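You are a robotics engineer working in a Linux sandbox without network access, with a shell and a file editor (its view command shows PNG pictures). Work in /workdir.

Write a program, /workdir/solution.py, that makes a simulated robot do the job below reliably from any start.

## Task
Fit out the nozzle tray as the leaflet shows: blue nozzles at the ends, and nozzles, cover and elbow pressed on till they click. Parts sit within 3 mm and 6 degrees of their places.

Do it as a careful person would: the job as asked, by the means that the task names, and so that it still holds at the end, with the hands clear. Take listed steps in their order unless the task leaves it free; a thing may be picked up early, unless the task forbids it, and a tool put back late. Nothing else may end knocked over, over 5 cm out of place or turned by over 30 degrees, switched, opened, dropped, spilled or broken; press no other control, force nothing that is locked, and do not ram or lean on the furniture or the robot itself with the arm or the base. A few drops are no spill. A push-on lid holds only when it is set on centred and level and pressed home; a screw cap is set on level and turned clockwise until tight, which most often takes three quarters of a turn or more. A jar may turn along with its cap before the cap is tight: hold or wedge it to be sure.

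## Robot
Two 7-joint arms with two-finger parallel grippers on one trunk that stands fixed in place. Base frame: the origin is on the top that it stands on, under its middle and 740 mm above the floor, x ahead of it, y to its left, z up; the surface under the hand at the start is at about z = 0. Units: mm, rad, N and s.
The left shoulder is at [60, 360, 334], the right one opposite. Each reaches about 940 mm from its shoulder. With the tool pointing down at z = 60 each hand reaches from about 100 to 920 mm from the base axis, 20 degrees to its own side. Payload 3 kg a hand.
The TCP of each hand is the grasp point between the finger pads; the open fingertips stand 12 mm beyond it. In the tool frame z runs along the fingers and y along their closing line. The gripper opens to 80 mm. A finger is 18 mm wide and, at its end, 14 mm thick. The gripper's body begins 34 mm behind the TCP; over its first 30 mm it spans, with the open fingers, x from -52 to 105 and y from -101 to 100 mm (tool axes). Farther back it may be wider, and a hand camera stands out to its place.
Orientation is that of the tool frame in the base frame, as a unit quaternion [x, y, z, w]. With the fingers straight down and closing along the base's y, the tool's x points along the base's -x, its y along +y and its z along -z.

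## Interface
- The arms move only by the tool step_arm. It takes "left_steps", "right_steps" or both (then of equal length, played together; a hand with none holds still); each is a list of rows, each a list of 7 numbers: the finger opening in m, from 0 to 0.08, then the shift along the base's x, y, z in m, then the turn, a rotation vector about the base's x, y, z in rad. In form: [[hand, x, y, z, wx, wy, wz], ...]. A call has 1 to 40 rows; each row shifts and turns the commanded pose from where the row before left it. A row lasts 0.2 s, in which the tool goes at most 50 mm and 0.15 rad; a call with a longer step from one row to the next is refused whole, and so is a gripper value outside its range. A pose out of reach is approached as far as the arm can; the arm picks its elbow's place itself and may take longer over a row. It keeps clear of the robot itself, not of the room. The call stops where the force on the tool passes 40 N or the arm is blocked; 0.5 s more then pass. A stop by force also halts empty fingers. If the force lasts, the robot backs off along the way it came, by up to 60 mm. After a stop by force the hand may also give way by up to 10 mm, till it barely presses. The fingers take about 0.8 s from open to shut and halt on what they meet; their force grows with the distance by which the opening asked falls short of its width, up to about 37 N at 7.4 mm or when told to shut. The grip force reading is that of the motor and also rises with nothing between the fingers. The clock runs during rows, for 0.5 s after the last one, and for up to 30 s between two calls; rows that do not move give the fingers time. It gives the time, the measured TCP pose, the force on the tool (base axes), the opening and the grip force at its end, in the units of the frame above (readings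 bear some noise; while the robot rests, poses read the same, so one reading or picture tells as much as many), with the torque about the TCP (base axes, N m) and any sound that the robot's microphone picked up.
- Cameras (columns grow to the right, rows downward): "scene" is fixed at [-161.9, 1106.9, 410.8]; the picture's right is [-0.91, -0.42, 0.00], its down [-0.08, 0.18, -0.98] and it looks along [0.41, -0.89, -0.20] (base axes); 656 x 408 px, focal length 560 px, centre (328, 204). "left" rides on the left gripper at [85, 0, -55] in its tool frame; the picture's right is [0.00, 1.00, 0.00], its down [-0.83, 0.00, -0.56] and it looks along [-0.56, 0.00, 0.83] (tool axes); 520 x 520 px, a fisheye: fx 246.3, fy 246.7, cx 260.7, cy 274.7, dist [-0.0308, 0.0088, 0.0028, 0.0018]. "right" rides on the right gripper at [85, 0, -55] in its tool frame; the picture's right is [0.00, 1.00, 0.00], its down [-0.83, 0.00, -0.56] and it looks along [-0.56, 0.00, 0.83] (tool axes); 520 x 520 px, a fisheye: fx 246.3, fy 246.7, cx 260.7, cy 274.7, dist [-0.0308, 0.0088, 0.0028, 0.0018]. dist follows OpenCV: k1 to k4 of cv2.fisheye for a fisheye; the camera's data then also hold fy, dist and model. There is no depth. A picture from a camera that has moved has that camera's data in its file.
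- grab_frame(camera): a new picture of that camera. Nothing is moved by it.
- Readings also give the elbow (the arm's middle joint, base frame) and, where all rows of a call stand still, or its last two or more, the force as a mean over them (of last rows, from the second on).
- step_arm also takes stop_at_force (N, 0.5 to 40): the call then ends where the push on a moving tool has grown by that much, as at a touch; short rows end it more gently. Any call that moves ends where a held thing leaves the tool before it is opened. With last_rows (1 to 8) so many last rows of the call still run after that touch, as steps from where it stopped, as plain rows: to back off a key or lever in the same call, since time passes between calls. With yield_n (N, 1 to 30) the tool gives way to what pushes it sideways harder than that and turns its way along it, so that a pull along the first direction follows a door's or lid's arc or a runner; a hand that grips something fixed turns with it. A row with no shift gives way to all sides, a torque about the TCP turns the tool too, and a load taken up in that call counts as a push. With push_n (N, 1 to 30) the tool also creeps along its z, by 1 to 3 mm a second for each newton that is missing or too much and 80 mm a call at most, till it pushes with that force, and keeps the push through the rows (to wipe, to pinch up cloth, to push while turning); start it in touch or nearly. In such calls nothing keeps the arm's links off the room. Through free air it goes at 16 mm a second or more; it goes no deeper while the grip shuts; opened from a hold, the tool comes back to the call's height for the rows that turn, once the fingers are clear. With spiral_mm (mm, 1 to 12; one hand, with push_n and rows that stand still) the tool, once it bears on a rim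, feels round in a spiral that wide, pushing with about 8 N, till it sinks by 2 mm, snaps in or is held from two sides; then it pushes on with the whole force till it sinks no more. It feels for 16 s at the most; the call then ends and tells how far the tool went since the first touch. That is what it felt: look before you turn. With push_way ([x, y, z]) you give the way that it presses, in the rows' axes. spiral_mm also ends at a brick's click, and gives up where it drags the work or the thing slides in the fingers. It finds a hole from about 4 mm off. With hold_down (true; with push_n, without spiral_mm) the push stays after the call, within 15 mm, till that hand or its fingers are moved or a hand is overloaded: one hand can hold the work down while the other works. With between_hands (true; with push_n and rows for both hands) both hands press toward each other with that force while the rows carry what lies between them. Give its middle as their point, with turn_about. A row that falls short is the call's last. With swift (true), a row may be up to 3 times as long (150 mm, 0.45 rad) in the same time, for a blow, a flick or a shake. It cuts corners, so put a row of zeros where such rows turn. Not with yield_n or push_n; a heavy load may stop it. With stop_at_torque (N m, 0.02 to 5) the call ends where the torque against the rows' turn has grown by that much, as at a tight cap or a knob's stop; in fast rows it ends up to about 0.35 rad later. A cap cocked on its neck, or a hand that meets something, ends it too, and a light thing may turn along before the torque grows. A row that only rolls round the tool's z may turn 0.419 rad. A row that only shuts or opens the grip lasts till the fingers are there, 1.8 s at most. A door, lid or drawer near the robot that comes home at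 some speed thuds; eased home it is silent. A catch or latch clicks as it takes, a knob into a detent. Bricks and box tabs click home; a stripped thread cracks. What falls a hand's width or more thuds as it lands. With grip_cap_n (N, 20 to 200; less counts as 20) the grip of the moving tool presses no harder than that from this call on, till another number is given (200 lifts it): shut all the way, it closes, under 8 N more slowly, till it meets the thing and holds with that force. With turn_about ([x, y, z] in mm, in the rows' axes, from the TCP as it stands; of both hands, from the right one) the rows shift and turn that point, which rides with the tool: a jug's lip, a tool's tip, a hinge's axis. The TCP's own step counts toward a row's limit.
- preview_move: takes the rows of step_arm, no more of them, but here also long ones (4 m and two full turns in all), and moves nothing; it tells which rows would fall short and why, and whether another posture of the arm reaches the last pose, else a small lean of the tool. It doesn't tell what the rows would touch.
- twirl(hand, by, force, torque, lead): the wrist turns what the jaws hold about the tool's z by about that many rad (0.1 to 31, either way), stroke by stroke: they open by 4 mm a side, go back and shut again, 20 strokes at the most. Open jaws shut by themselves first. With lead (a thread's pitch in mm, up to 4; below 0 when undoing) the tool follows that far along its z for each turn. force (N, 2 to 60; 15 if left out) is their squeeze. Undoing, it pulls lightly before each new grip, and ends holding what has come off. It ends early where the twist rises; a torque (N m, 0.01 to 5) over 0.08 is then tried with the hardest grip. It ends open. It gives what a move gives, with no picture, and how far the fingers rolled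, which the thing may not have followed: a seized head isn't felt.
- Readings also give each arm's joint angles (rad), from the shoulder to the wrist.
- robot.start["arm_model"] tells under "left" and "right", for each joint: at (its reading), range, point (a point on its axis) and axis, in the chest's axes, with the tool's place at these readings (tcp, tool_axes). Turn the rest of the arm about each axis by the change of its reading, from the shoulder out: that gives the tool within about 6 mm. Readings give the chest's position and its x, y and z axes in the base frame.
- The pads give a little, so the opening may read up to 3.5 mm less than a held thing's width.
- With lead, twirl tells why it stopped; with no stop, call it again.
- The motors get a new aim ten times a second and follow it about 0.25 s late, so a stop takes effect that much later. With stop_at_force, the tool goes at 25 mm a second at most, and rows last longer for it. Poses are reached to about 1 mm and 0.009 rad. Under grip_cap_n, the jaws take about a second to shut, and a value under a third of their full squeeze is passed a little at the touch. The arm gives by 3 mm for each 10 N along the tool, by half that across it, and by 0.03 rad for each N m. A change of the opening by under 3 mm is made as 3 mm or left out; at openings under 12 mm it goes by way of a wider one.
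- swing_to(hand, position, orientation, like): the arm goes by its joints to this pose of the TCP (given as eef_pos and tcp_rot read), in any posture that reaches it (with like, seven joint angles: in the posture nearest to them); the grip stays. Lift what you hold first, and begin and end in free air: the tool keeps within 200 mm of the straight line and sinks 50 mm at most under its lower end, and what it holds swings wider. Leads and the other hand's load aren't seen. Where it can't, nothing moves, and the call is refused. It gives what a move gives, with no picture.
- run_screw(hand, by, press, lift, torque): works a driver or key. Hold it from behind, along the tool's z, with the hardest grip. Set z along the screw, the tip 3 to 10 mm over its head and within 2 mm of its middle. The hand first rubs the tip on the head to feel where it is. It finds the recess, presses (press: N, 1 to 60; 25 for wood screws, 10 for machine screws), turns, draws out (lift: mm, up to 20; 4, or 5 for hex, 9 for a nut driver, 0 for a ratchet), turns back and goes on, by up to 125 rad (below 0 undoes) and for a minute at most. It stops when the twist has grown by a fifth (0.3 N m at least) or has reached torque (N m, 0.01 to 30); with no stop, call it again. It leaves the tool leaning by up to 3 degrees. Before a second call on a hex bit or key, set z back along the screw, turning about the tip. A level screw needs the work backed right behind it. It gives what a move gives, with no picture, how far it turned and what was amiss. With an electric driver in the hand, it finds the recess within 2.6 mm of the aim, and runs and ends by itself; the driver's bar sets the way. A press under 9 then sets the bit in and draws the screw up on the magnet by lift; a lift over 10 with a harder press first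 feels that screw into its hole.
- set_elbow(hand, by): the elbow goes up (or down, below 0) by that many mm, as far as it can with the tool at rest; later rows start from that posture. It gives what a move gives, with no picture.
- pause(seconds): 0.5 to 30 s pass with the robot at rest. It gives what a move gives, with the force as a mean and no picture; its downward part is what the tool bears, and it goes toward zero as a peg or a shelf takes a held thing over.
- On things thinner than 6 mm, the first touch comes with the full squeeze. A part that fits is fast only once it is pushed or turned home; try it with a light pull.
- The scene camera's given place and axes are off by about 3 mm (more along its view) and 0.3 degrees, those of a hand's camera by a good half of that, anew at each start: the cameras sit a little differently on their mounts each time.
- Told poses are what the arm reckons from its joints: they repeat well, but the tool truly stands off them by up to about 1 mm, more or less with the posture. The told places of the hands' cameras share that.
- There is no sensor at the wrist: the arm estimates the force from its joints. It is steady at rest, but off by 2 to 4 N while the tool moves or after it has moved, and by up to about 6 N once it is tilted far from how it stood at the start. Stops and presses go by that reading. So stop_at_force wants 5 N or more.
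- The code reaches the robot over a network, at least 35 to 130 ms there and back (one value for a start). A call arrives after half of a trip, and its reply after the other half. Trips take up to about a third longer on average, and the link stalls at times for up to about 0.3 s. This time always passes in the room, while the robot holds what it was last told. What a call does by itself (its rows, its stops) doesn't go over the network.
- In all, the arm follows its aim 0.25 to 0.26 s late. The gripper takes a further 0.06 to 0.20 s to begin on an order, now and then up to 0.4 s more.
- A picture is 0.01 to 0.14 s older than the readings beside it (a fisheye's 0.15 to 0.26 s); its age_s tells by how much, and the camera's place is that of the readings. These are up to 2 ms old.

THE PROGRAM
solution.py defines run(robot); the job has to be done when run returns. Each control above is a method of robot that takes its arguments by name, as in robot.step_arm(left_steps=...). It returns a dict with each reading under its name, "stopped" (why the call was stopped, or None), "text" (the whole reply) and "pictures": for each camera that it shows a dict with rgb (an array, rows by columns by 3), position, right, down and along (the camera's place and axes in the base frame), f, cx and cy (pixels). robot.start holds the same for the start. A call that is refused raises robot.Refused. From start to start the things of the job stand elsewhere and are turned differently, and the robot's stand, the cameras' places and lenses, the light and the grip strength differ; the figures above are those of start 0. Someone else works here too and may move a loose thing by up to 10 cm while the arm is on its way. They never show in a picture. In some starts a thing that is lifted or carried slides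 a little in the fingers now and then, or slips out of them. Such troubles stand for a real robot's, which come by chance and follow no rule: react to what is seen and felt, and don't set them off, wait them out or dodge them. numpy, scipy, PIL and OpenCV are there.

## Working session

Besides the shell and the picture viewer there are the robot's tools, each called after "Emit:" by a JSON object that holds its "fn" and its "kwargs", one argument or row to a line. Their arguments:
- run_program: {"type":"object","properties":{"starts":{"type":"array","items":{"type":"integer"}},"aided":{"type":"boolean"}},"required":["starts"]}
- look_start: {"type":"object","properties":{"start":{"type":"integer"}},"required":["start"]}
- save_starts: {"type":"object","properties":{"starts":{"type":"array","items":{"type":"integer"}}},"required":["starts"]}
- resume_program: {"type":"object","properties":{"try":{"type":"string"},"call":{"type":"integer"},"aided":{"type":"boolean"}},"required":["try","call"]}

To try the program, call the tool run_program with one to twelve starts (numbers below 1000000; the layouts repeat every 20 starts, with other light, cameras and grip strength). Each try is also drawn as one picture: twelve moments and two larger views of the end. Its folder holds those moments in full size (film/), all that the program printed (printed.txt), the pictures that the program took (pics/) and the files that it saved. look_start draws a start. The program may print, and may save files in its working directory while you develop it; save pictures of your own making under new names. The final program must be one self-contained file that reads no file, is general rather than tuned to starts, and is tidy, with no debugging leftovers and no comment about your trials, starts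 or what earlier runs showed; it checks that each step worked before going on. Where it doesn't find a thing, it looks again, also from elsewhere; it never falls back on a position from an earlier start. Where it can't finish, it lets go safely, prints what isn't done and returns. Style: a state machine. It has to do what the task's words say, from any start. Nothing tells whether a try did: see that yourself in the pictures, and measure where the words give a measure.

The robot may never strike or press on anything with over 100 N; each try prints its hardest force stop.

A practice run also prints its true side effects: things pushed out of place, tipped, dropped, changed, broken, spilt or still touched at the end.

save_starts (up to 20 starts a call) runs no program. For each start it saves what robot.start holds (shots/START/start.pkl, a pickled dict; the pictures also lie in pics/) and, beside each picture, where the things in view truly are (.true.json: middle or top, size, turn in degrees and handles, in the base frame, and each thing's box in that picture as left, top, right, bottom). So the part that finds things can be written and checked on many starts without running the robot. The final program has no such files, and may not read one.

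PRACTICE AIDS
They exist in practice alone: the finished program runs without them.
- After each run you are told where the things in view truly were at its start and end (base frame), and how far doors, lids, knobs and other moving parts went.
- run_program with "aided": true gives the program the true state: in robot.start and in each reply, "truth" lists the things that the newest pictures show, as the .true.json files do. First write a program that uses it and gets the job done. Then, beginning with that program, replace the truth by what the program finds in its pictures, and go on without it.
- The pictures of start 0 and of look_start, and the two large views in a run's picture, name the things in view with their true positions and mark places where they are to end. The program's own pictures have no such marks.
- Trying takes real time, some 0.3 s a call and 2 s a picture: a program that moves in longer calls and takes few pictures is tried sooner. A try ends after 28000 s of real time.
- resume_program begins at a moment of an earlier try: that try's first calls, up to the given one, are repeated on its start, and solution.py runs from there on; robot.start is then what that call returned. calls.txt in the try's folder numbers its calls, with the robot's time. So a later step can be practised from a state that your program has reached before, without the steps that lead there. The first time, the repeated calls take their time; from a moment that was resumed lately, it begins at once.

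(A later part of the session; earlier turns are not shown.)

View /workdir/runs/002_start1/pics/000_right.png

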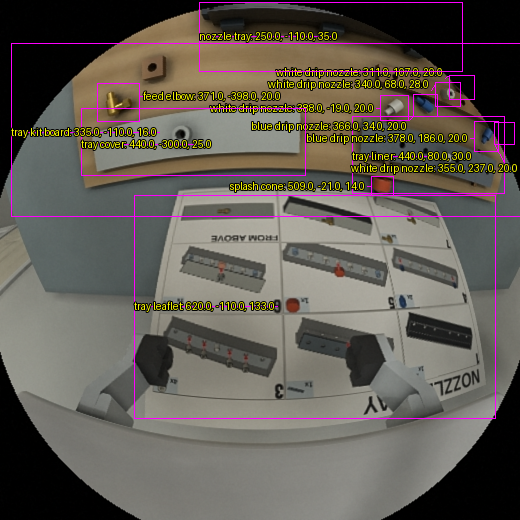

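```bash
cd /workdir; cat > lay.py <<'E'
import json,glob,pickle
for s in range(20):
    T={}
    for c in ['scene','right','left']:
        for t in json.load(open(f'shots/{s}/pics/000_{c}.true.json'))['things']:
            T[(t['name'],tuple(t['centre']))]=t
    d=pickle.load(open(f'shots/{s}/start.pkl','rb'))
    print('--',s,d['left_eef_pos'],d['right_eef_pos'],d['pictures']['scene']['position'],d['chest position'])
    for k in sorted(T):
        t=T[k]; print('   ',t['name'],t['centre'],t['size'],t['yaw'],t['tilt'],t['foot_top_z'],{a:b for a,b in t.items() if a not in('name','centre','size','yaw','tilt','foot_top_z','box')})
E
python3 lay.py
```

```text
-- 0 [570.3, 290.7, 332.5] [475.8, -218.5, 372.9] [-161.9 1106.9  410.8] [0.1, -0.1, 334.1]
    blue drip nozzle [371.0, 178.0, 20.0] [16.0, 16.0, 30.0] 35.0 90 [12.0, 28.0] {}
    blue drip nozzle [385.0, -7.0, 20.0] [16.0, 16.0, 30.0] 105.0 90 [12.0, 28.0] {}
    feed elbow [331.0, -387.0, 20.0] [38.0, 18.0, 36.0] -18.0 90 [10.0, 30.0] {}
    nozzle tray [250.0, -110.0, 35.0] [300.0, 62.0, 46.0] -90.0 0 [12.0, 58.0] {}
    splash cone [332.0, -154.0, 23.0] [28.0, 28.0, 22.0] 41.0 0 [12.0, 34.0] {}
    tray cover [440.0, -300.0, 25.0] [300.0, 62.0, 25.0] -90.0 0 [12.0, 37.0] {}
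    tray kit board [335.0, -110.0, 16.0] [760.0, 320.0, 32.0] -90.0 0 [0.0, 32.0] {}
    tray leaflet [624.0, -110.0, 133.0] [420.0, 193.0, 265.0] -91.0 0 [0.0, 265.0] {}
    tray liner [440.0, 80.0, 30.0] [292.0, 54.0, 20.0] -90.0 0 [20.0, 40.0] {}
    white drip nozzle [312.0, 99.0, 20.0] [16.0, 16.0, 30.0] -26.0 90 [12.0, 28.0] {}
    white drip nozzle [340.0, 68.0, 28.0] [16.0, 16.0, 30.0] -90.0 0 [13.0, 43.0] {}
    white drip nozzle [351.0, 245.0, 20.0] [16.0, 16.0, 30.0] 82.0 90 [12.0, 28.0] {}
    white drip nozzle [360.0, -76.0, 20.0] [16.0, 16.0, 30.0] 59.0 90 [12.0, 28.0] {}
-- 1 [575.0, 262.6, 291.0] [522.5, -200.6, 293.7] [ -75.4 1038.3  636.1] [0.0, 0.0, 333.8]
    blue drip nozzle [366.0, 34.0, 20.0] [16.0, 16.0, 30.0] -17.0 90 [9.0, 31.0] {}
    blue drip nozzle [378.0, 186.0, 20.0] [16.0, 16.0, 30.0] 62.0 90 [11.0, 29.0] {}
    feed elbow [371.0, -398.0, 20.0] [38.0, 18.0, 36.0] 97.0 90 [10.0, 30.0] {}
    nozzle tray [250.0, -110.0, 35.0] [300.0, 62.0, 46.0] -90.0 0 [12.0, 58.0] {}
    splash cone [509.0, -21.0, 14.0] [28.0, 28.0, 22.0] 89.0 89 [-4.0, 31.0] {}
    tray cover [440.0, -300.0, 25.0] [300.0, 62.0, 25.0] -90.0 0 [12.0, 37.0] {}
    tray kit board [335.0, -110.0, 16.0] [760.0, 320.0, 32.0] -90.0 0 [0.0, 32.0] {}
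    tray leaflet [620.0, -110.0, 133.0] [420.0, 193.0, 265.0] -90.0 0 [0.0, 265.0] {}
    tray liner [440.0, 80.0, 30.0] [292.0, 54.0, 20.0] -90.0 0 [20.0, 40.0] {}
    white drip nozzle [311.0, 107.0, 20.0] [16.0, 16.0, 30.0] 161.0 90 [10.0, 29.0] {}
    white drip nozzle [340.0, 68.0, 28.0] [16.0, 16.0, 30.0] -90.0 0 [13.0, 43.0] {}
    white drip nozzle [355.0, 237.0, 20.0] [16.0, 16.0, 30.0] -169.0 90 [10.0, 29.0] {}
    white drip nozzle [388.0, -19.0, 20.0] [16.0, 16.0, 30.0] 44.0 90 [10.0, 30.0] {}
-- 2 [582.7, 176.1, 283.2] [537.1, -193.3, 332.7] [101.3 680.8 499.2] [-0.0, -0.1, 333.9]
    blue drip nozzle [340.0, 156.0, 28.0] [16.0, 16.0, 30.0] -90.0 0 [13.0, 43.0] {}
    blue drip nozzle [375.0, -34.0, 20.0] [16.0, 16.0, 30.0] 82.0 90 [12.0, 28.0] {}
    feed elbow [335.0, -350.0, 31.0] [38.0, 18.0, 36.0] -90.0 0 [13.0, 49.0] {}
    nozzle tray [250.0, -110.0, 35.0] [300.0, 62.0, 46.0] -90.0 0 [12.0, 58.0] {}
    splash cone [328.0, -245.0, 23.0] [28.0, 28.0, 22.0] 41.0 0 [12.0, 34.0] {}
    tray cover [440.0, -300.0, 25.0] [300.0, 62.0, 25.0] -90.0 0 [12.0, 37.0] {}
    tray kit board [335.0, -110.0, 16.0] [760.0, 320.0, 32.0] -90.0 0 [0.0, 32.0] {}
    tray leaflet [618.0, -85.0, 133.0] [420.0, 193.0, 265.0] -91.0 0 [0.0, 265.0] {}
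    tray liner [440.0, 80.0, 30.0] [292.0, 54.0, 20.0] -90.0 0 [20.0, 40.0] {}
    white drip nozzle [310.0, 205.0, 20.0] [16.0, 16.0, 30.0] -130.0 90 [12.0, 28.0] {}
    white drip nozzle [338.0, -94.0, 20.0] [16.0, 16.0, 30.0] -26.0 90 [12.0, 28.0] {}
    white drip nozzle [340.0, 112.0, 28.0] [16.0, 16.0, 30.0] -90.0 0 [13.0, 43.0] {}
    white drip nozzle [379.0, 16.0, 20.0] [16.0, 16.0, 30.0] -117.0 90 [12.0, 28.0] {}
-- 3 [610.2, 284.9, 288.2] [621.7, -244.3, 315.6] [ 120.4 -969.7  378.7] [0.0, -0.1, 334.1]
    blue drip nozzle [340.0, 24.0, 28.0] [16.0, 16.0, 30.0] -90.0 0 [13.0, 43.0] {}
    blue drip nozzle [340.0, 156.0, 28.0] [16.0, 16.0, 30.0] -90.0 0 [13.0, 43.0] {}
    feed elbow [390.0, -420.0, 20.0] [38.0, 18.0, 36.0] -85.0 90 [10.0, 30.0] {}
    splash cone [330.0, -259.0, 23.0] [28.0, 28.0, 22.0] -105.0 0 [12.0, 34.0] {}
    tray cover [468.0, -248.0, 25.0] [300.0, 62.0, 25.0] -87.0 0 [12.0, 37.0] {}
    tray kit board [335.0, -110.0, 16.0] [760.0, 320.0, 32.0] -90.0 0 [0.0, 32.0] {}
    tray leaflet [623.0, -105.0, 133.0] [420.0, 193.0, 265.0] -89.0 0 [0.0, 265.0] {}
    tray liner [440.0, 80.0, 30.0] [292.0, 54.0, 20.0] -90.0 0 [20.0, 40.0] {}
    white drip nozzle [340.0, -20.0, 28.0] [16.0, 16.0, 30.0] -90.0 0 [13.0, 43.0] {}
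    white drip nozzle [340.0, 112.0, 28.0] [16.0, 16.0, 30.0] -90.0 0 [13.0, 43.0] {}
    white drip nozzle [367.0, 69.0, 20.0] [16.0, 16.0, 30.0] 160.0 90 [10.0, 30.0] {}
    white drip nozzle [367.0, 232.0, 20.0] [16.0, 16.0, 30.0] -21.0 90 [9.0, 31.0] {}
-- 4 [609.4, 216.0, 268.8] [605.9, -192.6, 283.6] [ 80.7 757.2 376.4] [-0.0, 0.1, 334.2]
    blue drip nozzle [340.0, 24.0, 28.0] [16.0, 16.0, 30.0] -90.0 0 [13.0, 43.0] {}
    blue drip nozzle [340.0, 156.0, 28.0] [16.0, 16.0, 30.0] -90.0 0 [13.0, 43.0] {}
    feed elbow [373.0, -333.0, 20.0] [38.0, 18.0, 36.0] -71.0 90 [10.0, 30.0] {}
    nozzle tray [250.0, -110.0, 35.0] [300.0, 62.0, 46.0] -90.0 0 [12.0, 58.0] {}
    splash cone [344.0, -275.0, 23.0] [28.0, 28.0, 22.0] -73.0 0 [12.0, 34.0] {}
    tray cover [442.0, -246.0, 25.0] [300.0, 62.0, 25.0] -94.0 0 [12.0, 37.0] {}
    tray kit board [335.0, -110.0, 16.0] [760.0, 320.0, 32.0] -90.0 0 [0.0, 32.0] {}
    tray leaflet [612.0, -103.0, 133.0] [420.0, 193.0, 265.0] -90.0 0 [0.0, 265.0] {}
    tray liner [440.0, 80.0, 30.0] [292.0, 54.0, 20.0] -90.0 0 [20.0, 40.0] {}
    white drip nozzle [318.0, 254.0, 20.0] [16.0, 16.0, 30.0] 25.0 90 [12.0, 28.0] {}
    white drip nozzle [331.0, -63.0, 20.0] [16.0, 16.0, 30.0] 86.0 90 [12.0, 28.0] {}
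    white drip nozzle [370.0, 121.0, 20.0] [16.0, 16.0, 30.0] 78.0 90 [12.0, 28.0] {}
    white drip nozzle [385.0, 89.0, 20.0] [16.0, 16.0, 30.0] -6.0 90 [12.0, 28.0] {}
-- 5 [522.8, 200.6, 280.8] [646.3, -266.1, 352.5] [  31.6 -850.2  537.3] [0.0, 0.1, 334.0]
    blue drip nozzle [311.0, 153.0, 20.0] [16.0, 16.0, 30.0] -114.0 90 [12.0, 28.0] {}
    blue drip nozzle [381.0, -5.0, 20.0] [16.0, 16.0, 30.0] -73.0 90 [12.0, 28.0] {}
    feed elbow [362.0, -434.0, 20.0] [38.0, 18.0, 36.0] -114.0 90 [10.0, 30.0] {}
    splash cone [375.0, -191.0, 23.0] [28.0, 28.0, 22.0] 151.0 0 [12.0, 34.0] {}
    tray cover [440.0, -300.0, 25.0] [300.0, 62.0, 25.0] -90.0 0 [12.0, 37.0] {}
    tray leaflet [622.0, -52.0, 133.0] [420.0, 193.0, 265.0] -93.0 0 [0.0, 265.0] {}
    tray liner [440.0, 80.0, 30.0] [292.0, 54.0, 20.0] -90.0 0 [20.0, 40.0] {}
    white drip nozzle [340.0, 112.0, 28.0] [16.0, 16.0, 30.0] -90.0 0 [13.0, 43.0] {}
    white drip nozzle [340.0, 200.0, 28.0] [16.0, 16.0, 30.0] -90.0 0 [13.0, 43.0] {}
    white drip nozzle [366.0, -45.0, 20.0] [16.0, 16.0, 30.0] -143.0 90 [12.0, 28.0] {}
    white drip nozzle [377.0, 56.0, 20.0] [16.0, 16.0, 30.0] 145.0 90 [12.0, 28.0] {}
-- 6 [493.1, 455.9, 265.1] [601.8, -120.7, 341.2] [-44.6 889.3 356. ] [0.0, 0.1, 334.0]
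    blue drip nozzle [340.0, 124.0, 28.0] [16.0, 16.0, 30.0] -90.0 0 [13.0, 43.0] {}
    blue drip nozzle [340.0, 256.0, 28.0] [16.0, 16.0, 30.0] -90.0 0 [13.0, 43.0] {}
    feed elbow [348.0, -272.0, 20.0] [38.0, 18.0, 36.0] 68.0 90 [10.0, 30.0] {}
    splash cone [347.0, -31.0, 23.0] [28.0, 28.0, 22.0] 52.0 0 [12.0, 34.0] {}
    tray cover [440.0, -200.0, 25.0] [300.0, 62.0, 25.0] -90.0 0 [12.0, 37.0] {}
    tray kit board [335.0, -10.0, 16.0] [760.0, 320.0, 32.0] -90.0 0 [0.0, 32.0] {}
    tray leaflet [616.0, 11.0, 133.0] [420.0, 193.0, 265.0] -92.0 0 [0.0, 265.0] {}
    tray liner [440.0, 180.0, 30.0] [292.0, 54.0, 20.0] -90.0 0 [20.0, 40.0] {}
    white drip nozzle [318.0, 212.0, 20.0] [16.0, 16.0, 30.0] 91.0 90 [12.0, 28.0] {}
    white drip nozzle [375.0, 290.0, 20.0] [16.0, 16.0, 30.0] 22.0 90 [12.0, 28.0] {}
    white drip nozzle [376.0, 99.0, 20.0] [16.0, 16.0, 30.0] -149.0 90 [12.0, 28.0] {}
    white drip nozzle [391.0, 171.0, 20.0] [16.0, 16.0, 30.0] 29.0 90 [12.0, 28.0] {}
-- 7 [627.1, 301.1, 327.1] [579.4, -271.9, 294.0] [  -3.3  132.9 1067.7] [0.0, 0.1, 334.1]
    blue drip nozzle [364.0, 10.0, 20.0] [16.0, 16.0, 30.0] 147.0 90 [10.0, 29.0] {}
    blue drip nozzle [385.0, 167.0, 20.0] [16.0, 16.0, 30.0] 31.0 90 [9.0, 31.0] {}
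    feed elbow [326.0, -376.0, 20.0] [38.0, 18.0, 36.0] 81.0 90 [10.0, 30.0] {}
    splash cone [381.0, -78.0, 23.0] [28.0, 28.0, 22.0] 85.0 0 [12.0, 34.0] {}
    tray cover [464.0, -300.0, 25.0] [300.0, 62.0, 25.0] -94.0 0 [12.0, 37.0] {}
    tray kit board [335.0, -110.0, 16.0] [760.0, 320.0, 32.0] -90.0 0 [0.0, 32.0] {}
    tray leaflet [626.0, -123.0, 133.0] [420.0, 193.0, 265.0] -89.0 0 [0.0, 265.0] {}
    tray liner [440.0, 80.0, 30.0] [292.0, 54.0, 20.0] -90.0 0 [20.0, 40.0] {}
    white drip nozzle [270.0, 377.0, 8.0] [16.0, 16.0, 30.0] -42.0 90 [-3.0, 19.0] {}
    white drip nozzle [310.0, 133.0, 20.0] [16.0, 16.0, 30.0] 96.0 90 [10.0, 29.0] {}
    white drip nozzle [364.0, -22.0, 20.0] [16.0, 16.0, 30.0] 7.0 90 [10.0, 29.0] {}
    white drip nozzle [386.0, 40.0, 20.0] [16.0, 16.0, 30.0] 169.0 90 [12.0, 28.0] {}
-- 8 [496.8, 200.6, 273.2] [585.3, -229.2, 272.3] [  -58.7 -1212.1   557.1] [-0.0, 0.1, 334.0]
    blue drip nozzle [340.0, 156.0, 28.0] [16.0, 16.0, 30.0] -90.0 0 [13.0, 43.0] {}
    blue drip nozzle [380.0, 44.0, 20.0] [16.0, 16.0, 30.0] -135.0 90 [12.0, 28.0] {}
    feed elbow [368.0, -325.0, 20.0] [38.0, 18.0, 36.0] -82.0 90 [10.0, 30.0] {}
    nozzle tray [250.0, -110.0, 35.0] [300.0, 62.0, 46.0] -90.0 0 [12.0, 58.0] {}
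    splash cone [383.0, -116.0, 23.0] [28.0, 28.0, 22.0] 125.0 0 [12.0, 34.0] {}
    tray cover [440.0, -300.0, 25.0] [300.0, 62.0, 25.0] -90.0 0 [12.0, 37.0] {}
    tray kit board [335.0, -110.0, 16.0] [760.0, 320.0, 32.0] -90.0 0 [0.0, 32.0] {}
    tray leaflet [625.0, -105.0, 133.0] [420.0, 193.0, 265.0] -89.0 0 [0.0, 265.0] {}
    tray liner [440.0, 80.0, 30.0] [292.0, 54.0, 20.0] -90.0 0 [20.0, 40.0] {}
    white drip nozzle [340.0, -20.0, 28.0] [16.0, 16.0, 30.0] -90.0 0 [13.0, 43.0] {}
    white drip nozzle [340.0, 68.0, 28.0] [16.0, 16.0, 30.0] -90.0 0 [13.0, 43.0] {}
    white drip nozzle [381.0, 115.0, 20.0] [16.0, 16.0, 30.0] 117.0 90 [12.0, 28.0] {}
    white drip nozzle [386.0, 304.0, 8.0] [16.0, 16.0, 30.0] -48.0 90 [-2.0, 17.0] {}
-- 9 [570.1, 398.8, 366.6] [530.1, -74.7, 316.2] [117.1 928.1 434.9] [-0.1, -0.1, 334.0]
    blue drip nozzle [340.0, 124.0, 28.0] [16.0, 16.0, 30.0] -90.0 0 [13.0, 43.0] {}
    blue drip nozzle [370.0, 243.0, 20.0] [16.0, 16.0, 30.0] -44.0 90 [10.0, 29.0] {}
    feed elbow [365.0, -262.0, 20.0] [38.0, 18.0, 36.0] -124.0 90 [10.0, 30.0] {}
    nozzle tray [250.0, -10.0, 35.0] [300.0, 62.0, 46.0] -90.0 0 [12.0, 58.0] {}
    splash cone [381.0, -1.0, 23.0] [28.0, 28.0, 22.0] 32.0 0 [12.0, 34.0] {}
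    tray cover [440.0, -200.0, 25.0] [300.0, 62.0, 25.0] -90.0 0 [12.0, 37.0] {}
    tray kit board [335.0, -10.0, 16.0] [760.0, 320.0, 32.0] -90.0 0 [0.0, 32.0] {}
    tray leaflet [621.0, -19.0, 133.0] [420.0, 193.0, 265.0] -92.0 0 [0.0, 265.0] {}
    tray liner [440.0, 180.0, 30.0] [292.0, 54.0, 20.0] -90.0 0 [20.0, 40.0] {}
    white drip nozzle [340.0, 168.0, 28.0] [16.0, 16.0, 30.0] -90.0 0 [13.0, 43.0] {}
    white drip nozzle [340.0, 212.0, 28.0] [16.0, 16.0, 30.0] -90.0 0 [13.0, 43.0] {}
    white drip nozzle [363.0, 277.0, 20.0] [16.0, 16.0, 30.0] 152.0 90 [10.0, 29.0] {}
    white drip nozzle [373.0, 92.0, 20.0] [16.0, 16.0, 30.0] -81.0 90 [12.0, 28.0] {}
-- 10 [592.1, 258.8, 296.2] [582.4, -320.0, 373.4] [  25.8 -960.7  366.7] [-0.0, 0.1, 334.2]
    blue drip nozzle [309.0, 174.0, 20.0] [16.0, 16.0, 30.0] 126.0 90 [12.0, 28.0] {}
    blue drip nozzle [375.0, -4.0, 20.0] [16.0, 16.0, 30.0] 65.0 90 [12.0, 28.0] {}
    feed elbow [374.0, -339.0, 20.0] [38.0, 18.0, 36.0] -8.0 90 [10.0, 30.0] {}
    splash cone [350.0, -168.0, 23.0] [28.0, 28.0, 22.0] 67.0 0 [12.0, 34.0] {}
    tray cover [440.0, -300.0, 25.0] [300.0, 62.0, 25.0] -90.0 0 [12.0, 37.0] {}
    tray leaflet [628.0, -131.0, 133.0] [420.0, 193.0, 265.0] -89.0 0 [0.0, 265.0] {}
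    tray liner [440.0, 80.0, 30.0] [292.0, 54.0, 20.0] -90.0 0 [20.0, 40.0] {}
    white drip nozzle [347.0, -92.0, 20.0] [16.0, 16.0, 30.0] 129.0 90 [12.0, 28.0] {}
    white drip nozzle [362.0, 56.0, 20.0] [16.0, 16.0, 30.0] 103.0 90 [12.0, 28.0] {}
    white drip nozzle [370.0, 236.0, 20.0] [16.0, 16.0, 30.0] 87.0 90 [12.0, 28.0] {}
    white drip nozzle [384.0, 130.0, 20.0] [16.0, 16.0, 30.0] 31.0 90 [12.0, 28.0] {}
-- 11 [469.7, 220.9, 363.3] [480.3, -230.7, 295.9] [  -63.9 -1199.9   677.8] [-0.0, -0.0, 334.0]
    blue drip nozzle [315.0, 185.0, 20.0] [16.0, 16.0, 30.0] 51.0 90 [12.0, 28.0] {}
    blue drip nozzle [336.0, -61.0, 20.0] [16.0, 16.0, 30.0] -38.0 90 [12.0, 28.0] {}
    feed elbow [371.0, -404.0, 20.0] [38.0, 18.0, 36.0] 52.0 90 [10.0, 30.0] {}
    nozzle tray [250.0, -110.0, 35.0] [300.0, 62.0, 46.0] -90.0 0 [12.0, 58.0] {}
    splash cone [325.0, -142.0, 23.0] [28.0, 28.0, 22.0] -173.0 0 [12.0, 34.0] {}
    tray cover [440.0, -300.0, 25.0] [300.0, 62.0, 25.0] -90.0 0 [12.0, 37.0] {}
    tray kit board [335.0, -110.0, 16.0] [760.0, 320.0, 32.0] -90.0 0 [0.0, 32.0] {}
    tray leaflet [615.0, -154.0, 133.0] [420.0, 193.0, 265.0] -91.0 0 [0.0, 265.0] {}
    tray liner [440.0, 80.0, 30.0] [292.0, 54.0, 20.0] -90.0 0 [20.0, 40.0] {}
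    white drip nozzle [334.0, 240.0, 20.0] [16.0, 16.0, 30.0] 160.0 90 [12.0, 28.0] {}
    white drip nozzle [340.0, 68.0, 28.0] [16.0, 16.0, 30.0] -90.0 0 [13.0, 43.0] {}
    white drip nozzle [340.0, 112.0, 28.0] [16.0, 16.0, 30.0] -90.0 0 [13.0, 43.0] {}
    white drip nozzle [343.0, -89.0, 20.0] [16.0, 16.0, 30.0] -87.0 90 [12.0, 28.0] {}
-- 12 [574.4, 270.2, 322.0] [589.8, -284.4, 286.3] [  23.8 -944.8  479.4] [0.0, -0.2, 333.9]
    blue drip nozzle [340.0, 24.0, 28.0] [16.0, 16.0, 30.0] -90.0 0 [13.0, 43.0] {}
    blue drip nozzle [369.0, 171.0, 20.0] [16.0, 16.0, 30.0] -178.0 90 [12.0, 28.0] {}
    feed elbow [337.0, -445.0, 20.0] [38.0, 18.0, 36.0] -121.0 90 [10.0, 30.0] {}
    splash cone [326.0, -263.0, 23.0] [28.0, 28.0, 22.0] 93.0 0 [12.0, 34.0] {}
    tray cover [440.0, -300.0, 25.0] [300.0, 62.0, 25.0] -90.0 0 [12.0, 37.0] {}
    tray kit board [335.0, -110.0, 16.0] [760.0, 320.0, 32.0] -90.0 0 [0.0, 32.0] {}
    tray leaflet [615.0, -104.0, 133.0] [420.0, 193.0, 265.0] -91.0 0 [0.0, 265.0] {}
    tray liner [440.0, 80.0, 30.0] [292.0, 54.0, 20.0] -90.0 0 [20.0, 40.0] {}
    white drip nozzle [340.0, 112.0, 28.0] [16.0, 16.0, 30.0] -90.0 0 [13.0, 43.0] {}
    white drip nozzle [340.0, 200.0, 28.0] [16.0, 16.0, 30.0] -90.0 0 [13.0, 43.0] {}
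    white drip nozzle [365.0, 67.0, 20.0] [16.0, 16.0, 30.0] -120.0 90 [12.0, 28.0] {}
    white drip nozzle [380.0, -2.0, 20.0] [16.0, 16.0, 30.0] -63.0 90 [12.0, 28.0] {}
-- 13 [541.6, 35.3, 278.7] [573.8, -368.5, 311.7] [ -112.3 -1218.3   687.7] [-0.0, -0.0, 334.0]
    blue drip nozzle [340.0, 56.0, 28.0] [16.0, 16.0, 30.0] -90.0 0 [13.0, 43.0] {}
    blue drip nozzle [375.0, -52.0, 20.0] [16.0, 16.0, 30.0] -115.0 90 [12.0, 28.0] {}
    feed elbow [355.0, -470.0, 20.0] [38.0, 18.0, 36.0] -158.0 90 [10.0, 30.0] {}
    splash cone [386.0, -234.0, 23.0] [28.0, 28.0, 22.0] 12.0 0 [12.0, 34.0] {}
    tray cover [469.0, -339.0, 25.0] [300.0, 62.0, 25.0] 93.0 0 [12.0, 37.0] {}
    tray kit board [335.0, -210.0, 16.0] [760.0, 320.0, 32.0] -90.0 0 [0.0, 32.0] {}
    tray leaflet [630.0, -206.0, 133.0] [420.0, 193.0, 265.0] -89.0 0 [0.0, 265.0] {}
    tray liner [440.0, -20.0, 30.0] [292.0, 54.0, 20.0] -90.0 0 [20.0, 40.0] {}
    white drip nozzle [340.0, -32.0, 28.0] [16.0, 16.0, 30.0] -90.0 0 [13.0, 43.0] {}
    white drip nozzle [351.0, -189.0, 20.0] [16.0, 16.0, 30.0] 174.0 90 [12.0, 28.0] {}
    white drip nozzle [379.0, 27.0, 20.0] [16.0, 16.0, 30.0] 176.0 90 [12.0, 28.0] {}
    white drip nozzle [389.0, 133.0, 20.0] [16.0, 16.0, 30.0] 0.0 90 [12.0, 28.0] {}
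-- 14 [431.5, 332.8, 356.4] [646.7, -44.4, 291.3] [  98.9 -824.5  335.7] [-0.2, -0.1, 334.1]
    blue drip nozzle [311.0, 276.0, 20.0] [16.0, 16.0, 30.0] -121.0 90 [12.0, 28.0] {}
    blue drip nozzle [360.0, 47.0, 20.0] [16.0, 16.0, 30.0] -161.0 90 [12.0, 28.0] {}
    feed elbow [368.0, -310.0, 20.0] [38.0, 18.0, 36.0] -116.0 90 [10.0, 30.0] {}
    splash cone [334.0, -192.0, 23.0] [28.0, 28.0, 22.0] -27.0 0 [12.0, 34.0] {}
    tray cover [440.0, -200.0, 25.0] [300.0, 62.0, 25.0] -90.0 0 [12.0, 37.0] {}
    tray kit board [335.0, -10.0, 16.0] [760.0, 320.0, 32.0] -90.0 0 [0.0, 32.0] {}
    tray leaflet [618.0, -8.0, 133.0] [420.0, 193.0, 265.0] -91.0 0 [0.0, 265.0] {}
    tray liner [440.0, 180.0, 30.0] [292.0, 54.0, 20.0] -90.0 0 [20.0, 40.0] {}
    white drip nozzle [340.0, 168.0, 28.0] [16.0, 16.0, 30.0] -90.0 0 [13.0, 43.0] {}
    white drip nozzle [353.0, 22.0, 20.0] [16.0, 16.0, 30.0] 45.0 90 [12.0, 28.0] {}
    white drip nozzle [367.0, 291.0, 20.0] [16.0, 16.0, 30.0] -142.0 90 [12.0, 28.0] {}
    white drip nozzle [387.0, 238.0, 20.0] [16.0, 16.0, 30.0] -118.0 90 [12.0, 28.0] {}
-- 15 [547.2, 212.2, 304.3] [525.6, -279.9, 370.2] [  -61.8 -1252.    490.4] [-0.1, -0.1, 333.8]
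    blue drip nozzle [340.0, 24.0, 28.0] [16.0, 16.0, 30.0] -90.0 0 [13.0, 43.0] {}
    blue drip nozzle [378.0, 162.0, 20.0] [16.0, 16.0, 30.0] -56.0 90 [9.0, 31.0] {}
    feed elbow [335.0, -350.0, 31.0] [38.0, 18.0, 36.0] -90.0 0 [13.0, 49.0] {}
    splash cone [340.0, -123.0, 23.0] [28.0, 28.0, 22.0] 92.0 0 [12.0, 34.0] {}
    tray cover [440.0, -300.0, 25.0] [300.0, 62.0, 25.0] -90.0 0 [12.0, 37.0] {}
    tray kit board [335.0, -110.0, 16.0] [760.0, 320.0, 32.0] -90.0 0 [0.0, 32.0] {}
    tray leaflet [621.0, -159.0, 133.0] [420.0, 193.0, 265.0] -93.0 0 [0.0, 265.0] {}
    tray liner [440.0, 80.0, 30.0] [292.0, 54.0, 20.0] -90.0 0 [20.0, 40.0] {}
    white drip nozzle [327.0, -79.0, 20.0] [16.0, 16.0, 30.0] 176.0 90 [12.0, 28.0] {}
    white drip nozzle [340.0, 68.0, 28.0] [16.0, 16.0, 30.0] -90.0 0 [13.0, 43.0] {}
    white drip nozzle [355.0, 238.0, 20.0] [16.0, 16.0, 30.0] 83.0 90 [9.0, 31.0] {}
    white drip nozzle [380.0, 115.0, 20.0] [16.0, 16.0, 30.0] -152.0 90 [12.0, 28.0] {}
-- 16 [554.1, 80.4, 336.6] [510.4, -436.8, 291.2] [  116.4 -1012.9   503.9] [-0.1, 0.0, 334.1]
    blue drip nozzle [340.0, -76.0, 28.0] [16.0, 16.0, 30.0] -90.0 0 [13.0, 43.0] {}
    blue drip nozzle [369.0, 97.0, 20.0] [16.0, 16.0, 30.0] -11.0 90 [12.0, 28.0] {}
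    feed elbow [348.0, -489.0, 20.0] [38.0, 18.0, 36.0] 142.0 90 [10.0, 30.0] {}
    nozzle tray [250.0, -210.0, 35.0] [300.0, 62.0, 46.0] -90.0 0 [12.0, 58.0] {}
    splash cone [330.0, -410.0, 23.0] [28.0, 28.0, 22.0] 2.0 0 [12.0, 34.0] {}
    tray cover [440.0, -400.0, 25.0] [300.0, 62.0, 25.0] -90.0 0 [12.0, 37.0] {}
    tray kit board [335.0, -210.0, 16.0] [760.0, 320.0, 32.0] -90.0 0 [0.0, 32.0] {}
    tray leaflet [626.0, -249.0, 133.0] [420.0, 193.0, 265.0] -90.0 0 [0.0, 265.0] {}
    tray liner [440.0, -20.0, 30.0] [292.0, 54.0, 20.0] -90.0 0 [20.0, 40.0] {}
    white drip nozzle [315.0, 60.0, 20.0] [16.0, 16.0, 30.0] 49.0 90 [12.0, 28.0] {}
    white drip nozzle [340.0, 154.0, 20.0] [16.0, 16.0, 30.0] 175.0 90 [12.0, 28.0] {}
    white drip nozzle [377.0, -31.0, 20.0] [16.0, 16.0, 30.0] -128.0 90 [12.0, 28.0] {}
    white drip nozzle [381.0, -107.0, 20.0] [16.0, 16.0, 30.0] 130.0 90 [12.0, 28.0] {}
-- 17 [630.0, 248.7, 297.0] [545.8, -247.3, 357.6] [ 60.5 726.5 546.8] [-0.1, 0.0, 333.9]
    blue drip nozzle [340.0, 24.0, 28.0] [16.0, 16.0, 30.0] -90.0 0 [13.0, 43.0] {}
    blue drip nozzle [382.0, 182.0, 20.0] [16.0, 16.0, 30.0] 98.0 90 [12.0, 28.0] {}
    feed elbow [322.0, -405.0, 20.0] [38.0, 18.0, 36.0] 169.0 90 [10.0, 30.0] {}
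    splash cone [345.0, -78.0, 23.0] [28.0, 28.0, 22.0] 168.0 0 [12.0, 34.0] {}
    tray cover [440.0, -300.0, 25.0] [300.0, 62.0, 25.0] -90.0 0 [12.0, 37.0] {}
    tray kit board [335.0, -110.0, 16.0] [760.0, 320.0, 32.0] -90.0 0 [0.0, 32.0] {}
    tray leaflet [616.0, -80.0, 133.0] [420.0, 193.0, 265.0] -90.0 0 [0.0, 265.0] {}
    tray liner [440.0, 80.0, 30.0] [292.0, 54.0, 20.0] -90.0 0 [20.0, 40.0] {}
    white drip nozzle [340.0, 112.0, 28.0] [16.0, 16.0, 30.0] -90.0 0 [13.0, 43.0] {}
    white drip nozzle [358.0, 252.0, 20.0] [16.0, 16.0, 30.0] -140.0 90 [12.0, 28.0] {}
    white drip nozzle [372.0, 43.0, 20.0] [16.0, 16.0, 30.0] 104.0 90 [12.0, 28.0] {}
    white drip nozzle [381.0, -7.0, 20.0] [16.0, 16.0, 30.0] -95.0 90 [12.0, 28.0] {}
-- 18 [608.3, 344.9, 366.6] [620.5, -168.8, 302.6] [113.3 855.7 507.5] [0.0, 0.1, 334.1]
    blue drip nozzle [340.0, 24.0, 28.0] [16.0, 16.0, 30.0] -90.0 0 [13.0, 43.0] {}
    blue drip nozzle [383.0, 177.0, 20.0] [16.0, 16.0, 30.0] 119.0 90 [10.0, 30.0] {}
    feed elbow [336.0, -373.0, 20.0] [38.0, 18.0, 36.0] 25.0 90 [10.0, 30.0] {}
    splash cone [350.0, -269.0, 23.0] [28.0, 28.0, 22.0] -24.0 0 [12.0, 34.0] {}
    tray cover [417.0, -243.0, 25.0] [300.0, 62.0, 25.0] 91.0 0 [12.0, 37.0] {}
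    tray kit board [335.0, -110.0, 16.0] [760.0, 320.0, 32.0] -90.0 0 [0.0, 32.0] {}
    tray leaflet [620.0, -34.0, 133.0] [420.0, 193.0, 265.0] -91.0 0 [0.0, 265.0] {}
    tray liner [440.0, 80.0, 30.0] [292.0, 54.0, 20.0] -90.0 0 [20.0, 40.0] {}
    white drip nozzle [311.0, 101.0, 20.0] [16.0, 16.0, 30.0] 95.0 90 [10.0, 29.0] {}
    white drip nozzle [360.0, 235.0, 20.0] [16.0, 16.0, 30.0] 45.0 90 [10.0, 29.0] {}
    white drip nozzle [389.0, 10.0, 20.0] [16.0, 16.0, 30.0] 53.0 90 [10.0, 31.0] {}
    white drip nozzle [391.0, 72.0, 20.0] [16.0, 16.0, 30.0] 69.0 90 [11.0, 29.0] {}
-- 19 [536.7, 255.9, 275.9] [500.0, -270.7, 357.5] [ -16.6 -934.3  361.3] [0.1, -0.1, 334.2]
    blue drip nozzle [374.0, 137.0, 20.0] [16.0, 16.0, 30.0] 60.0 90 [12.0, 28.0] {}
    blue drip nozzle [380.0, 28.0, 20.0] [16.0, 16.0, 30.0] 55.0 90 [12.0, 28.0] {}
    feed elbow [384.0, -352.0, 20.0] [38.0, 18.0, 36.0] -85.0 90 [10.0, 30.0] {}
    nozzle tray [250.0, -110.0, 35.0] [300.0, 62.0, 46.0] -90.0 0 [12.0, 58.0] {}
    splash cone [332.0, -193.0, 23.0] [28.0, 28.0, 22.0] -156.0 0 [12.0, 34.0] {}
    tray cover [440.0, -300.0, 25.0] [300.0, 62.0, 25.0] -90.0 0 [12.0, 37.0] {}
    tray kit board [335.0, -110.0, 16.0] [760.0, 320.0, 32.0] -90.0 0 [0.0, 32.0] {}
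    tray leaflet [614.0, -61.0, 133.0] [420.0, 193.0, 265.0] -90.0 0 [0.0, 265.0] {}
    tray liner [440.0, 80.0, 30.0] [292.0, 54.0, 20.0] -90.0 0 [20.0, 40.0] {}
    white drip nozzle [340.0, 112.0, 28.0] [16.0, 16.0, 30.0] -90.0 0 [13.0, 43.0] {}
    white drip nozzle [347.0, 240.0, 20.0] [16.0, 16.0, 30.0] -74.0 90 [12.0, 28.0] {}
    white drip nozzle [359.0, -79.0, 20.0] [16.0, 16.0, 30.0] -41.0 90 [12.0, 28.0] {}
    white drip nozzle [388.0, 76.0, 20.0] [16.0, 16.0, 30.0] -19.0 90 [12.0, 28.0] {}
```

```bash
cd /workdir; mkdir -p dev; cat > dev/base.py <<'E'
import numpy as np, cv2, pickle
from scipy.spatial.transform import Rotation as Rot
DOWN=np.array([[-1.,0,0],[0,1,0],[0,0,-1]])
def rx(a): return Rot.from_euler('x',a,degrees=True).as_matrix()
def ry(a): return Rot.from_euler('y',a,degrees=True).as_matrix()
def rz(a): return Rot.from_euler('z',a,degrees=True).as_matrix()
CAM=np.array([85.,0,-55])
class Arm:
    def __init__(s,robot,side):
        s.r=robot; s.side=side; s.last=robot.start
        s.p=np.array(robot.start[side+'_eef_pos'],float); s.R=Rot.from_quat(robot.start[side+'_tcp_rot']).as_matrix(); s.g=robot.start[side+'_finger_gap']
    def meas(s):
        return np.array(s.last[s.side+'_eef_pos'],float),Rot.from_quat(s.last[s.side+'_tcp_rot']).as_matrix()
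    def go(s,p=None,R=None,g=None,v=45,w=0.14,**kw):
        p=s.p if p is None else np.array(p,float); R=s.R if R is None else R
        if g is not None: s.g=g
        d=p-s.p; rv=Rot.from_matrix(R@s.R.T).as_rotvec()
        n=max(1,int(np.ceil(max(np.linalg.norm(d)/v,np.linalg.norm(rv)/w))))
        rows=[[min(s.g,80)/1000,*(d/n/1000),*(rv/n)]]*n
        while rows:
            s.last=s.r.step_arm(**{s.side+'_steps':rows[:40]},**kw); rows=rows[40:]
            if s.last['stopped']: print('STOP',s.last['stopped']); break
        s.p,s.R=p,R
        mp,mR=s.meas()
        print(s.side,'go',p.round(1),'err',(mp-p).round(1),np.degrees(Rot.from_matrix(mR@R.T).as_rotvec()).round(2),'F',s.last[s.side+'_ft_force'],'gap',s.last[s.side+'_finger_gap'],'q',s.last[s.side+'_joint angles'],'t',s.last['time_s'])
        if s.last['stopped']: s.p,s.R=mp,mR
        return s.last
    def cam_to(s,c,R): return s.go(np.array(c)-R@CAM,R)
    def shot(s,name):
        r=s.r.grab_frame(camera=s.side); pic=r['pictures'][s.side]
        pic=dict(pic); pic['tcp']=s.meas()
        pickle.dump(pic,open(name+'.pkl','wb')); return pic
E
cat dev/base.py > solution.py; cat >> solution.py <<'E'
def run(robot):
    R=Arm(robot,'right'); L=Arm(robot,'left')
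    L.go([450,450,350])
    Rt=ry(-20)@DOWN
    n=np.array([-0.81,0,0.59]); up=np.array([0.59,0,0.81]); c=np.array([624,-110,133.])
    R.cam_to(c+n*260,Rt); print(R.last['text']); print(R.last.keys(), R.last['pictures'].keys()); R.shot('leaf')
    for i,u in enumerate([85,0,-60]):
        for j,y in enumerate([135,0,-135]):
            R.cam_to(c+n*150+up*u+[0,y,0],Rt); R.shot(f'leaf{i}{j}')
    R.go([400,-110,300],DOWN)
    Rt=ry(25)@DOWN
    for i,(x,y,z) in enumerate([(330,-110,330),(250,-110,190),(250,-220,190),(250,0,190),(340,-370,150),(440,-300,170),(335,-154,150),(350,60,150),(420,80,170),(350,200,150)]):
        R.cam_to([x-20,y,z],Rt); R.shot(f'top{i}')
E
```

```text
(no output)
```

Emit:
{"fn": "run_program", "kwargs": {
  "starts": [0],
  "aided": true
}}

```text
start 0: the program ran to its end; ended at 36 s after 42 calls; force stops 0; side effects: none; picture: runs/003_start0/film.png
truly, at the start (base frame, mm): tray liner middle [440.0, 80.0, 30.0], turned -90.0 degrees; splash cone middle [332.0, -154.0, 23.0], turned 41.0 degrees; white drip nozzle middle [351.0, 245.0, 20.0], turned 82.0 degrees; white drip nozzle middle [312.0, 99.0, 20.0], turned -26.0 degrees; blue drip nozzle middle [371.0, 178.0, 20.0], turned 35.0 degrees; white drip nozzle middle [340.0, 68.0, 28.0], turned -90.0 degrees; white drip nozzle middle [360.0, -76.0, 20.0], turned 59.0 degrees; blue drip nozzle middle [385.0, -7.0, 20.0], turned 105.0 degrees; tray cover middle [440.0, -300.0, 25.0], turned -90.0 degrees; feed elbow middle [331.0, -387.0, 20.0], turned -18.0 degrees; tray leaflet middle [624.0, -110.0, 133.0], turned -91.0 degrees; tray kit board middle [335.0, -110.0, 16.0], turned -90.0 degrees; nozzle tray middle [250.0, -110.0, 35.0], turned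 -90.0 degrees
truly, at the end (base frame, mm): tray liner middle [440.0, 80.0, 30.0], turned -90.0 degrees; splash cone middle [332.0, -154.0, 23.0], turned 41.0 degrees; white drip nozzle middle [351.0, 245.0, 20.0], turned 82.0 degrees; white drip nozzle middle [312.0, 99.0, 20.0], turned -26.0 degrees; blue drip nozzle middle [371.0, 178.0, 20.0], turned 35.0 degrees; white drip nozzle middle [340.0, 68.0, 28.0], turned -90.0 degrees; white drip nozzle middle [360.0, -76.0, 20.0], turned 59.0 degrees; blue drip nozzle middle [385.0, -7.0, 20.0], turned 105.0 degrees; tray cover middle [440.0, -300.0, 25.0], turned -90.0 degrees; tray kit board middle [335.0, -110.0, 16.0], turned -90.0 degrees; nozzle tray middle [250.0, -110.0, 35.0], turned -90.0 degrees; tray leaflet middle [624.0, -110.0, 133.0], turned -91.0 degrees
7  0.8] [ 0.09 -0.28  0.13] F [0.7, -0.6, 0.0] gap 79.9 q [0.058, 0.243, 0.365, 2.239, -0.579, 0.405, 0.901] t 10.6
right go [ 601.2 -245.   198.9] err [-0.1 -0.6  0.4] [ 0.09 -0.15  0.13] F [0.7, -1.7, 0.2] gap 79.9 q [-0.164, 0.127, 0.344, 2.423, -0.379, 0.271, 0.518] t 11.8
right go [565.8  25.  150.3] err [0.1 0.5 0.5] [-0.13 -0.04  0.09] F [0.8, -0.3, 0.3] gap 79.9 q [0.33, 0.452, 0.337, 2.044, -0.78, 0.501, 1.276] t 14.0
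right go [ 565.8 -110.   150.3] err [-0.1 -0.5  0.5] [ 0.09 -0.15  0.13] F [1.1, -2.0, -0.7] gap 79.9 q [0.136, 0.278, 0.278, 2.33, -0.771, 0.297, 1.107] t 15.2
right go [ 565.8 -245.   150.3] err [-0.3 -0.2  0.7] [-0.02 -0.15  0.11] F [0.6, -1.0, 0.9] gap 79.9 q [-0.098, 0.176, 0.241, 2.512, -0.665, 0.141, 0.775] t 16.6
right go [ 400. -110.  300.] err [-0.3  0.5  0.5] [ 0.11 -0.23  0.11] F [-0.7, -1.2, -0.3] gap 79.9 q [0.084, -0.398, 0.531, 2.519, 0.239, 0.981, 0.447] t 18.5
right go [ 363.8 -110.   244.2] err [-0.2  0.1  1.2] [ 0.02 -0.18  0.11] F [-0.4, 0.9, -0.5] gap 79.9 q [0.084, -0.15, 0.494, 2.421, 0.314, 1.246, 0.396] t 19.9
right go [ 283.8 -110.   104.2] err [-0.9  0.6  0.6] [ 0.14 -0.18  0.09] F [-1.3, 0.6, 0.3] gap 79.9 q [0.166, 0.04, 0.572, 2.704, 0.387, 0.771, 0.408] t 21.3
right go [ 283.8 -220.   104.2] err [-0.4  0.3  0.5] [ 0.36 -0.18  0.04] F [-0.2, -0.1, 0.1] gap 79.9 q [0.052, -0.122, 0.443, 2.883, 0.36, 0.791, 0.173] t 22.5
right go [283.8   0.  104.2] err [-0.8  0.1  0.8] [-0.17 -0.18  0.27] F [-0.5, -0.8, 0.5] gap 79.9 q [0.302, 0.248, 0.599, 2.463, 0.283, 0.77, 0.67] t 24.1
right go [ 373.8 -370.    64.2] err [0.  0.1 0.8] [ 0.14 -0.18  0.09] F [-1.2, 0.1, 0.4] gap 79.9 q [-0.173, 0.157, 0.136, 2.691, -0.051, 0.73, 0.01] t 27.3
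right go [ 473.8 -300.    84.2] err [-0.2 -0.5  1.8] [ 0.14 -0.18  0.09] F [-0.5, -0.2, -0.4] gap 79.9 q [-0.129, 0.307, 0.246, 2.358, -0.028, 0.915, 0.141] t 29.3
right go [ 368.8 -154.    64.2] err [0.  0.  1.5] [ 0.14 -0.18  0.09] F [-0.2, 0.5, 0.1] gap 79.9 q [0.065, 0.269, 0.429, 2.548, 0.14, 0.735, 0.377] t 31.7
right go [383.8  60.   64.2] err [ 0.  -0.1  1.3] [-0.09 -0.04  0.14] F [0.3, -1.1, 0.6] gap 79.9 q [0.379, 0.588, 0.461, 2.051, 0.075, 0.862, 0.747] t 33.3
right go [453.8  80.   84.2] err [ 0.1 -0.6  1.4] [ 0.02 -0.04  0.11] F [-1.2, -0.2, 0.8] gap 79.9 q [0.387, 0.688, 0.419, 1.787, 0.04, 1.035, 0.733] t 34.5
right go [383.8 200.   64.2] err [ 0.4 -0.7  1.1] [-0.2  -0.04  0.16] F [-0.1, -0.5, 0.2] gap 79.9 q [0.606, 0.853, 0.433, 1.576, 0.028, 1.028, 0.923] t 36.0
```

```bash
cd /workdir; ls -R runs/003_start0 | head -100; head -c 3500 runs/003_start0/printed.txt; cat runs/003_start0/calls.txt | head -20
```

```text
runs/003_start0:
calls.txt
film
film.png
leaf.pkl
leaf00.pkl
leaf01.pkl
leaf02.pkl
leaf10.pkl
leaf11.pkl
leaf12.pkl
leaf20.pkl
leaf21.pkl
leaf22.pkl
pics
printed.txt
solution.py
top0.pkl
top1.pkl
top2.pkl
top3.pkl
top4.pkl
top5.pkl
top6.pkl
top7.pkl
top8.pkl
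top9.pkl

runs/003_start0/film:
00_0s.png
01_6s.png
02_6s.png
03_12s.png
04_18s.png
05_18s.png
06_24s.png
07_24s.png
08_29s.png
09_35s.png
10_35s.png
11_36s.png

runs/003_start0/pics:
000_left.json
000_left.png
000_right.json
000_right.png
000_scene.json
000_scene.png
003_right.json
003_right.png
005_right.json
005_right.png
008_right.json
008_right.png
010_right.json
010_right.png
012_right.json
012_right.png
014_right.json
014_right.png
017_right.json
017_right.png
019_right.json
019_right.png
021_right.json
021_right.png
023_right.json
023_right.png
027_right.json
027_right.png
029_right.json
029_right.png
031_right.json
031_right.png
034_right.json
034_right.png
036_right.json
036_right.png
039_right.json
039_right.png
041_right.json
041_right.png
043_right.json
043_right.png
046_right.json
046_right.png
048_right.json
048_right.png
left go [450. 450. 350.] err [-0.7  0.2 -0.1] [-0.11  0.    0.  ] F [-0.9, -0.3, -1.5] gap 79.9 q [-0.07, -0.475, -0.143, 2.498, -0.072, 1.114, -0.166] t 1.7
right go [ 512.1 -110.   263.8] err [ 0.2  0.3 -0.5] [-0.34 -0.04 -0.06] F [0.4, -0.4, 0.6] gap 79.9 q [0.093, -0.117, 0.431, 2.484, -0.281, 0.478, 0.761] t 3.1
time_s: 3.1
left_eef_pos: [449.2, 450.2, 349.9]
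left_tcp_rot: [0.0, 1.0, 0.0, 0.0]
left_ft_force: [-0.2, -0.4, -1.2]
left_ft_torque: [0.03, -0.17, -0.03]
left_finger_gap: 79.9
left_grasp_force: 0.0
left_joint angles: [-0.07, -0.475, -0.143, 2.498, -0.073, 1.115, -0.166]
left_elbow: [-12.1, 366.9, 651.8]
right_eef_pos: [512.3, -109.7, 263.3]
right_tcp_rot: [0.0, 0.985, -0.003, 0.174]
right_ft_force: [0.4, -0.4, 0.6]
right_ft_torque: [-0.08, -0.04, 0.08]
right_finger_gap: 79.9
right_grasp_force: 0.1
right_joint angles: [0.093, -0.117, 0.431, 2.484, -0.281, 0.478, 0.761]
right_elbow: [94.0, -322.1, 656.9]
right joints allow a turn about the tool's z of: [1.396, -4.363]
chest position: [0.1, -0.1, 334.1]
chest axes: [[1.0, 0.0, 0.0], [0.0, 1.0, 0.0], [0.0, 0.0, 1.0]]
dict_keys(['stopped', 'text', 'time_s', 'left_eef_pos', 'left_tcp_rot', 'left_ft_force', 'left_ft_torque', 'left_finger_gap', 'left_grasp_force', 'left_joint angles', 'left_elbow', 'right_eef_pos', 'right_tcp_rot', 'right_ft_force', 'right_ft_torque', 'right_finger_gap', 'right_grasp_force', 'right_joint angles', 'right_elbow', "right joints allow a turn about the tool's z of", 'chest position', 'chest axes', 'truth', 'pictures']) dict_keys([])
right go [651.3  25.  267.7] err [ 0.7  0.2 -0.1] [-0.25 -0.04  0.07] F [0.7, -1.4, -0.6] gap 79.9 q [0.23, 0.449, 0.428, 1.745, -0.557, 0.764, 0.958] t 4.8
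right go [ 651.3 -110.   267.7] err [ 0.2 -1.  -0.2] [ 0.09 -0.04  0.13] F [0.5, -0.9, 0.1] gap 79.9 q [0.01, 0.241, 0.414, 2.051, -0.424, 0.581, 0.719] t 6.1
right go [ 651.3 -245.   267.7] err [ 0.2 -1.3 -0.1] [ 0.09 -0.04  0.13] F [1.3, -1.1, -1.2] gap 79.9 q [-0.176, 0.115, 0.37, 2.225, -0.227, 0.473, 0.367] t 7.3
right go [601.2  25.  198.9] err [ 0.   0.2 -0.7] [-0.34 -0.04 -0.06] F [0.0, -1.0, -1.0] gap 79.9 q [0.272, 0.435, 0.389, 1.943, -0.67, 0.604, 1.131] t 9.3
right go [ 601.2 -110.   198.9] err [ 0.4 -0.7  0.8] [ 0.09 -0.28  0.13] F [0.7, -0.6, 0.0] gap 79.9 q [0.058, 0.243, 0.365, 2.239, -0.579, 0.405, 0.901] t 10.6
right go [ 601.2 -245.   198.9] err [-0.1 -0.6  0.4] [ 0.09 -0.15  0.13] F [0.7, -1.7, 0.2] gap 79.9 q [-0.164, 0.127, 0.344, 2.423, -0.379, 0.271, 0.518] t 11.8
right go [565.8  25.  150.3] err [0.1 0.5 0.5] [-0.13 -0.04  0.09] F [0.8, -0.3, 0.3] gap 79.9 q [0.33, 0.452, 0.337, 2.044, -0.78, 0.501, 1.276] t 14.0
right go [ 565.8 -110.   150.3] err [-0.1 -0.5  0.5] [ 0.09 -0.15  0.13] F [1.1, -2.0, -0.7] gap 79.9 q [0.136, 0.278, 0.278, 2.33, -0.771, 0.297, 1.107] t 15.2
right go [ 565.8 -245.   150.3] err [-0.3 -0.2  0.7] [-0.02 -0.15  0.11] F [0.6, -1.0, 0.9] gap 79.9 q [-0.098, 0.176, 0.241, 2.512, -0.665, 0.141, 0.775] t 16.6
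right go [ 400. -110.  300.] err [-0.3  0.5  0.5] [ 0.11 -0.23  0.11] F [-0.7, -1.2, -0.3] gap 79.9 q [0.084, -0.398, 0.531, 2.519, 0.239, 0.981, 0.447] t 18.5
right go [ 363.8 -110.   244.2] err [-0.2  0.1  1.2] [ 0.02 -0.18  0.11] F [-0.4, 0.9, -0.5] gap 79.9 q [0.084, -0.15, 0.494, 2.421, 0.314, 1.246, 0.396] t 19.9
right go [ 283.8 -110.   104.2] err [-0.9  0.6  0.6] [ 0.14 -0.18  0.09] F [-1.3, 0.6, 0.3] gap 79.9 q [0.166, 0.04, 0.572, 2.704, 0.387, 0.771, 0.408] t 21.3
right go [ 283.8 -220.   104.2] err [-0.4  0.1 1.7 s step_arm
2 3.1 s step_arm
3 3.1 s grab_frame
4 4.8 s step_arm
5 4.9 s grab_frame
6 6.1 s step_arm
7 6.1 s grab_frame
8 7.3 s step_arm
9 7.3 s grab_frame
10 9.3 s step_arm
11 9.4 s grab_frame
12 10.6 s step_arm
13 10.6 s grab_frame
14 11.8 s step_arm
15 11.8 s grab_frame
16 14.0 s step_arm
17 14.0 s grab_frame
18 15.2 s step_arm
19 15.2 s grab_frame
20 16.6 s step_arm
```

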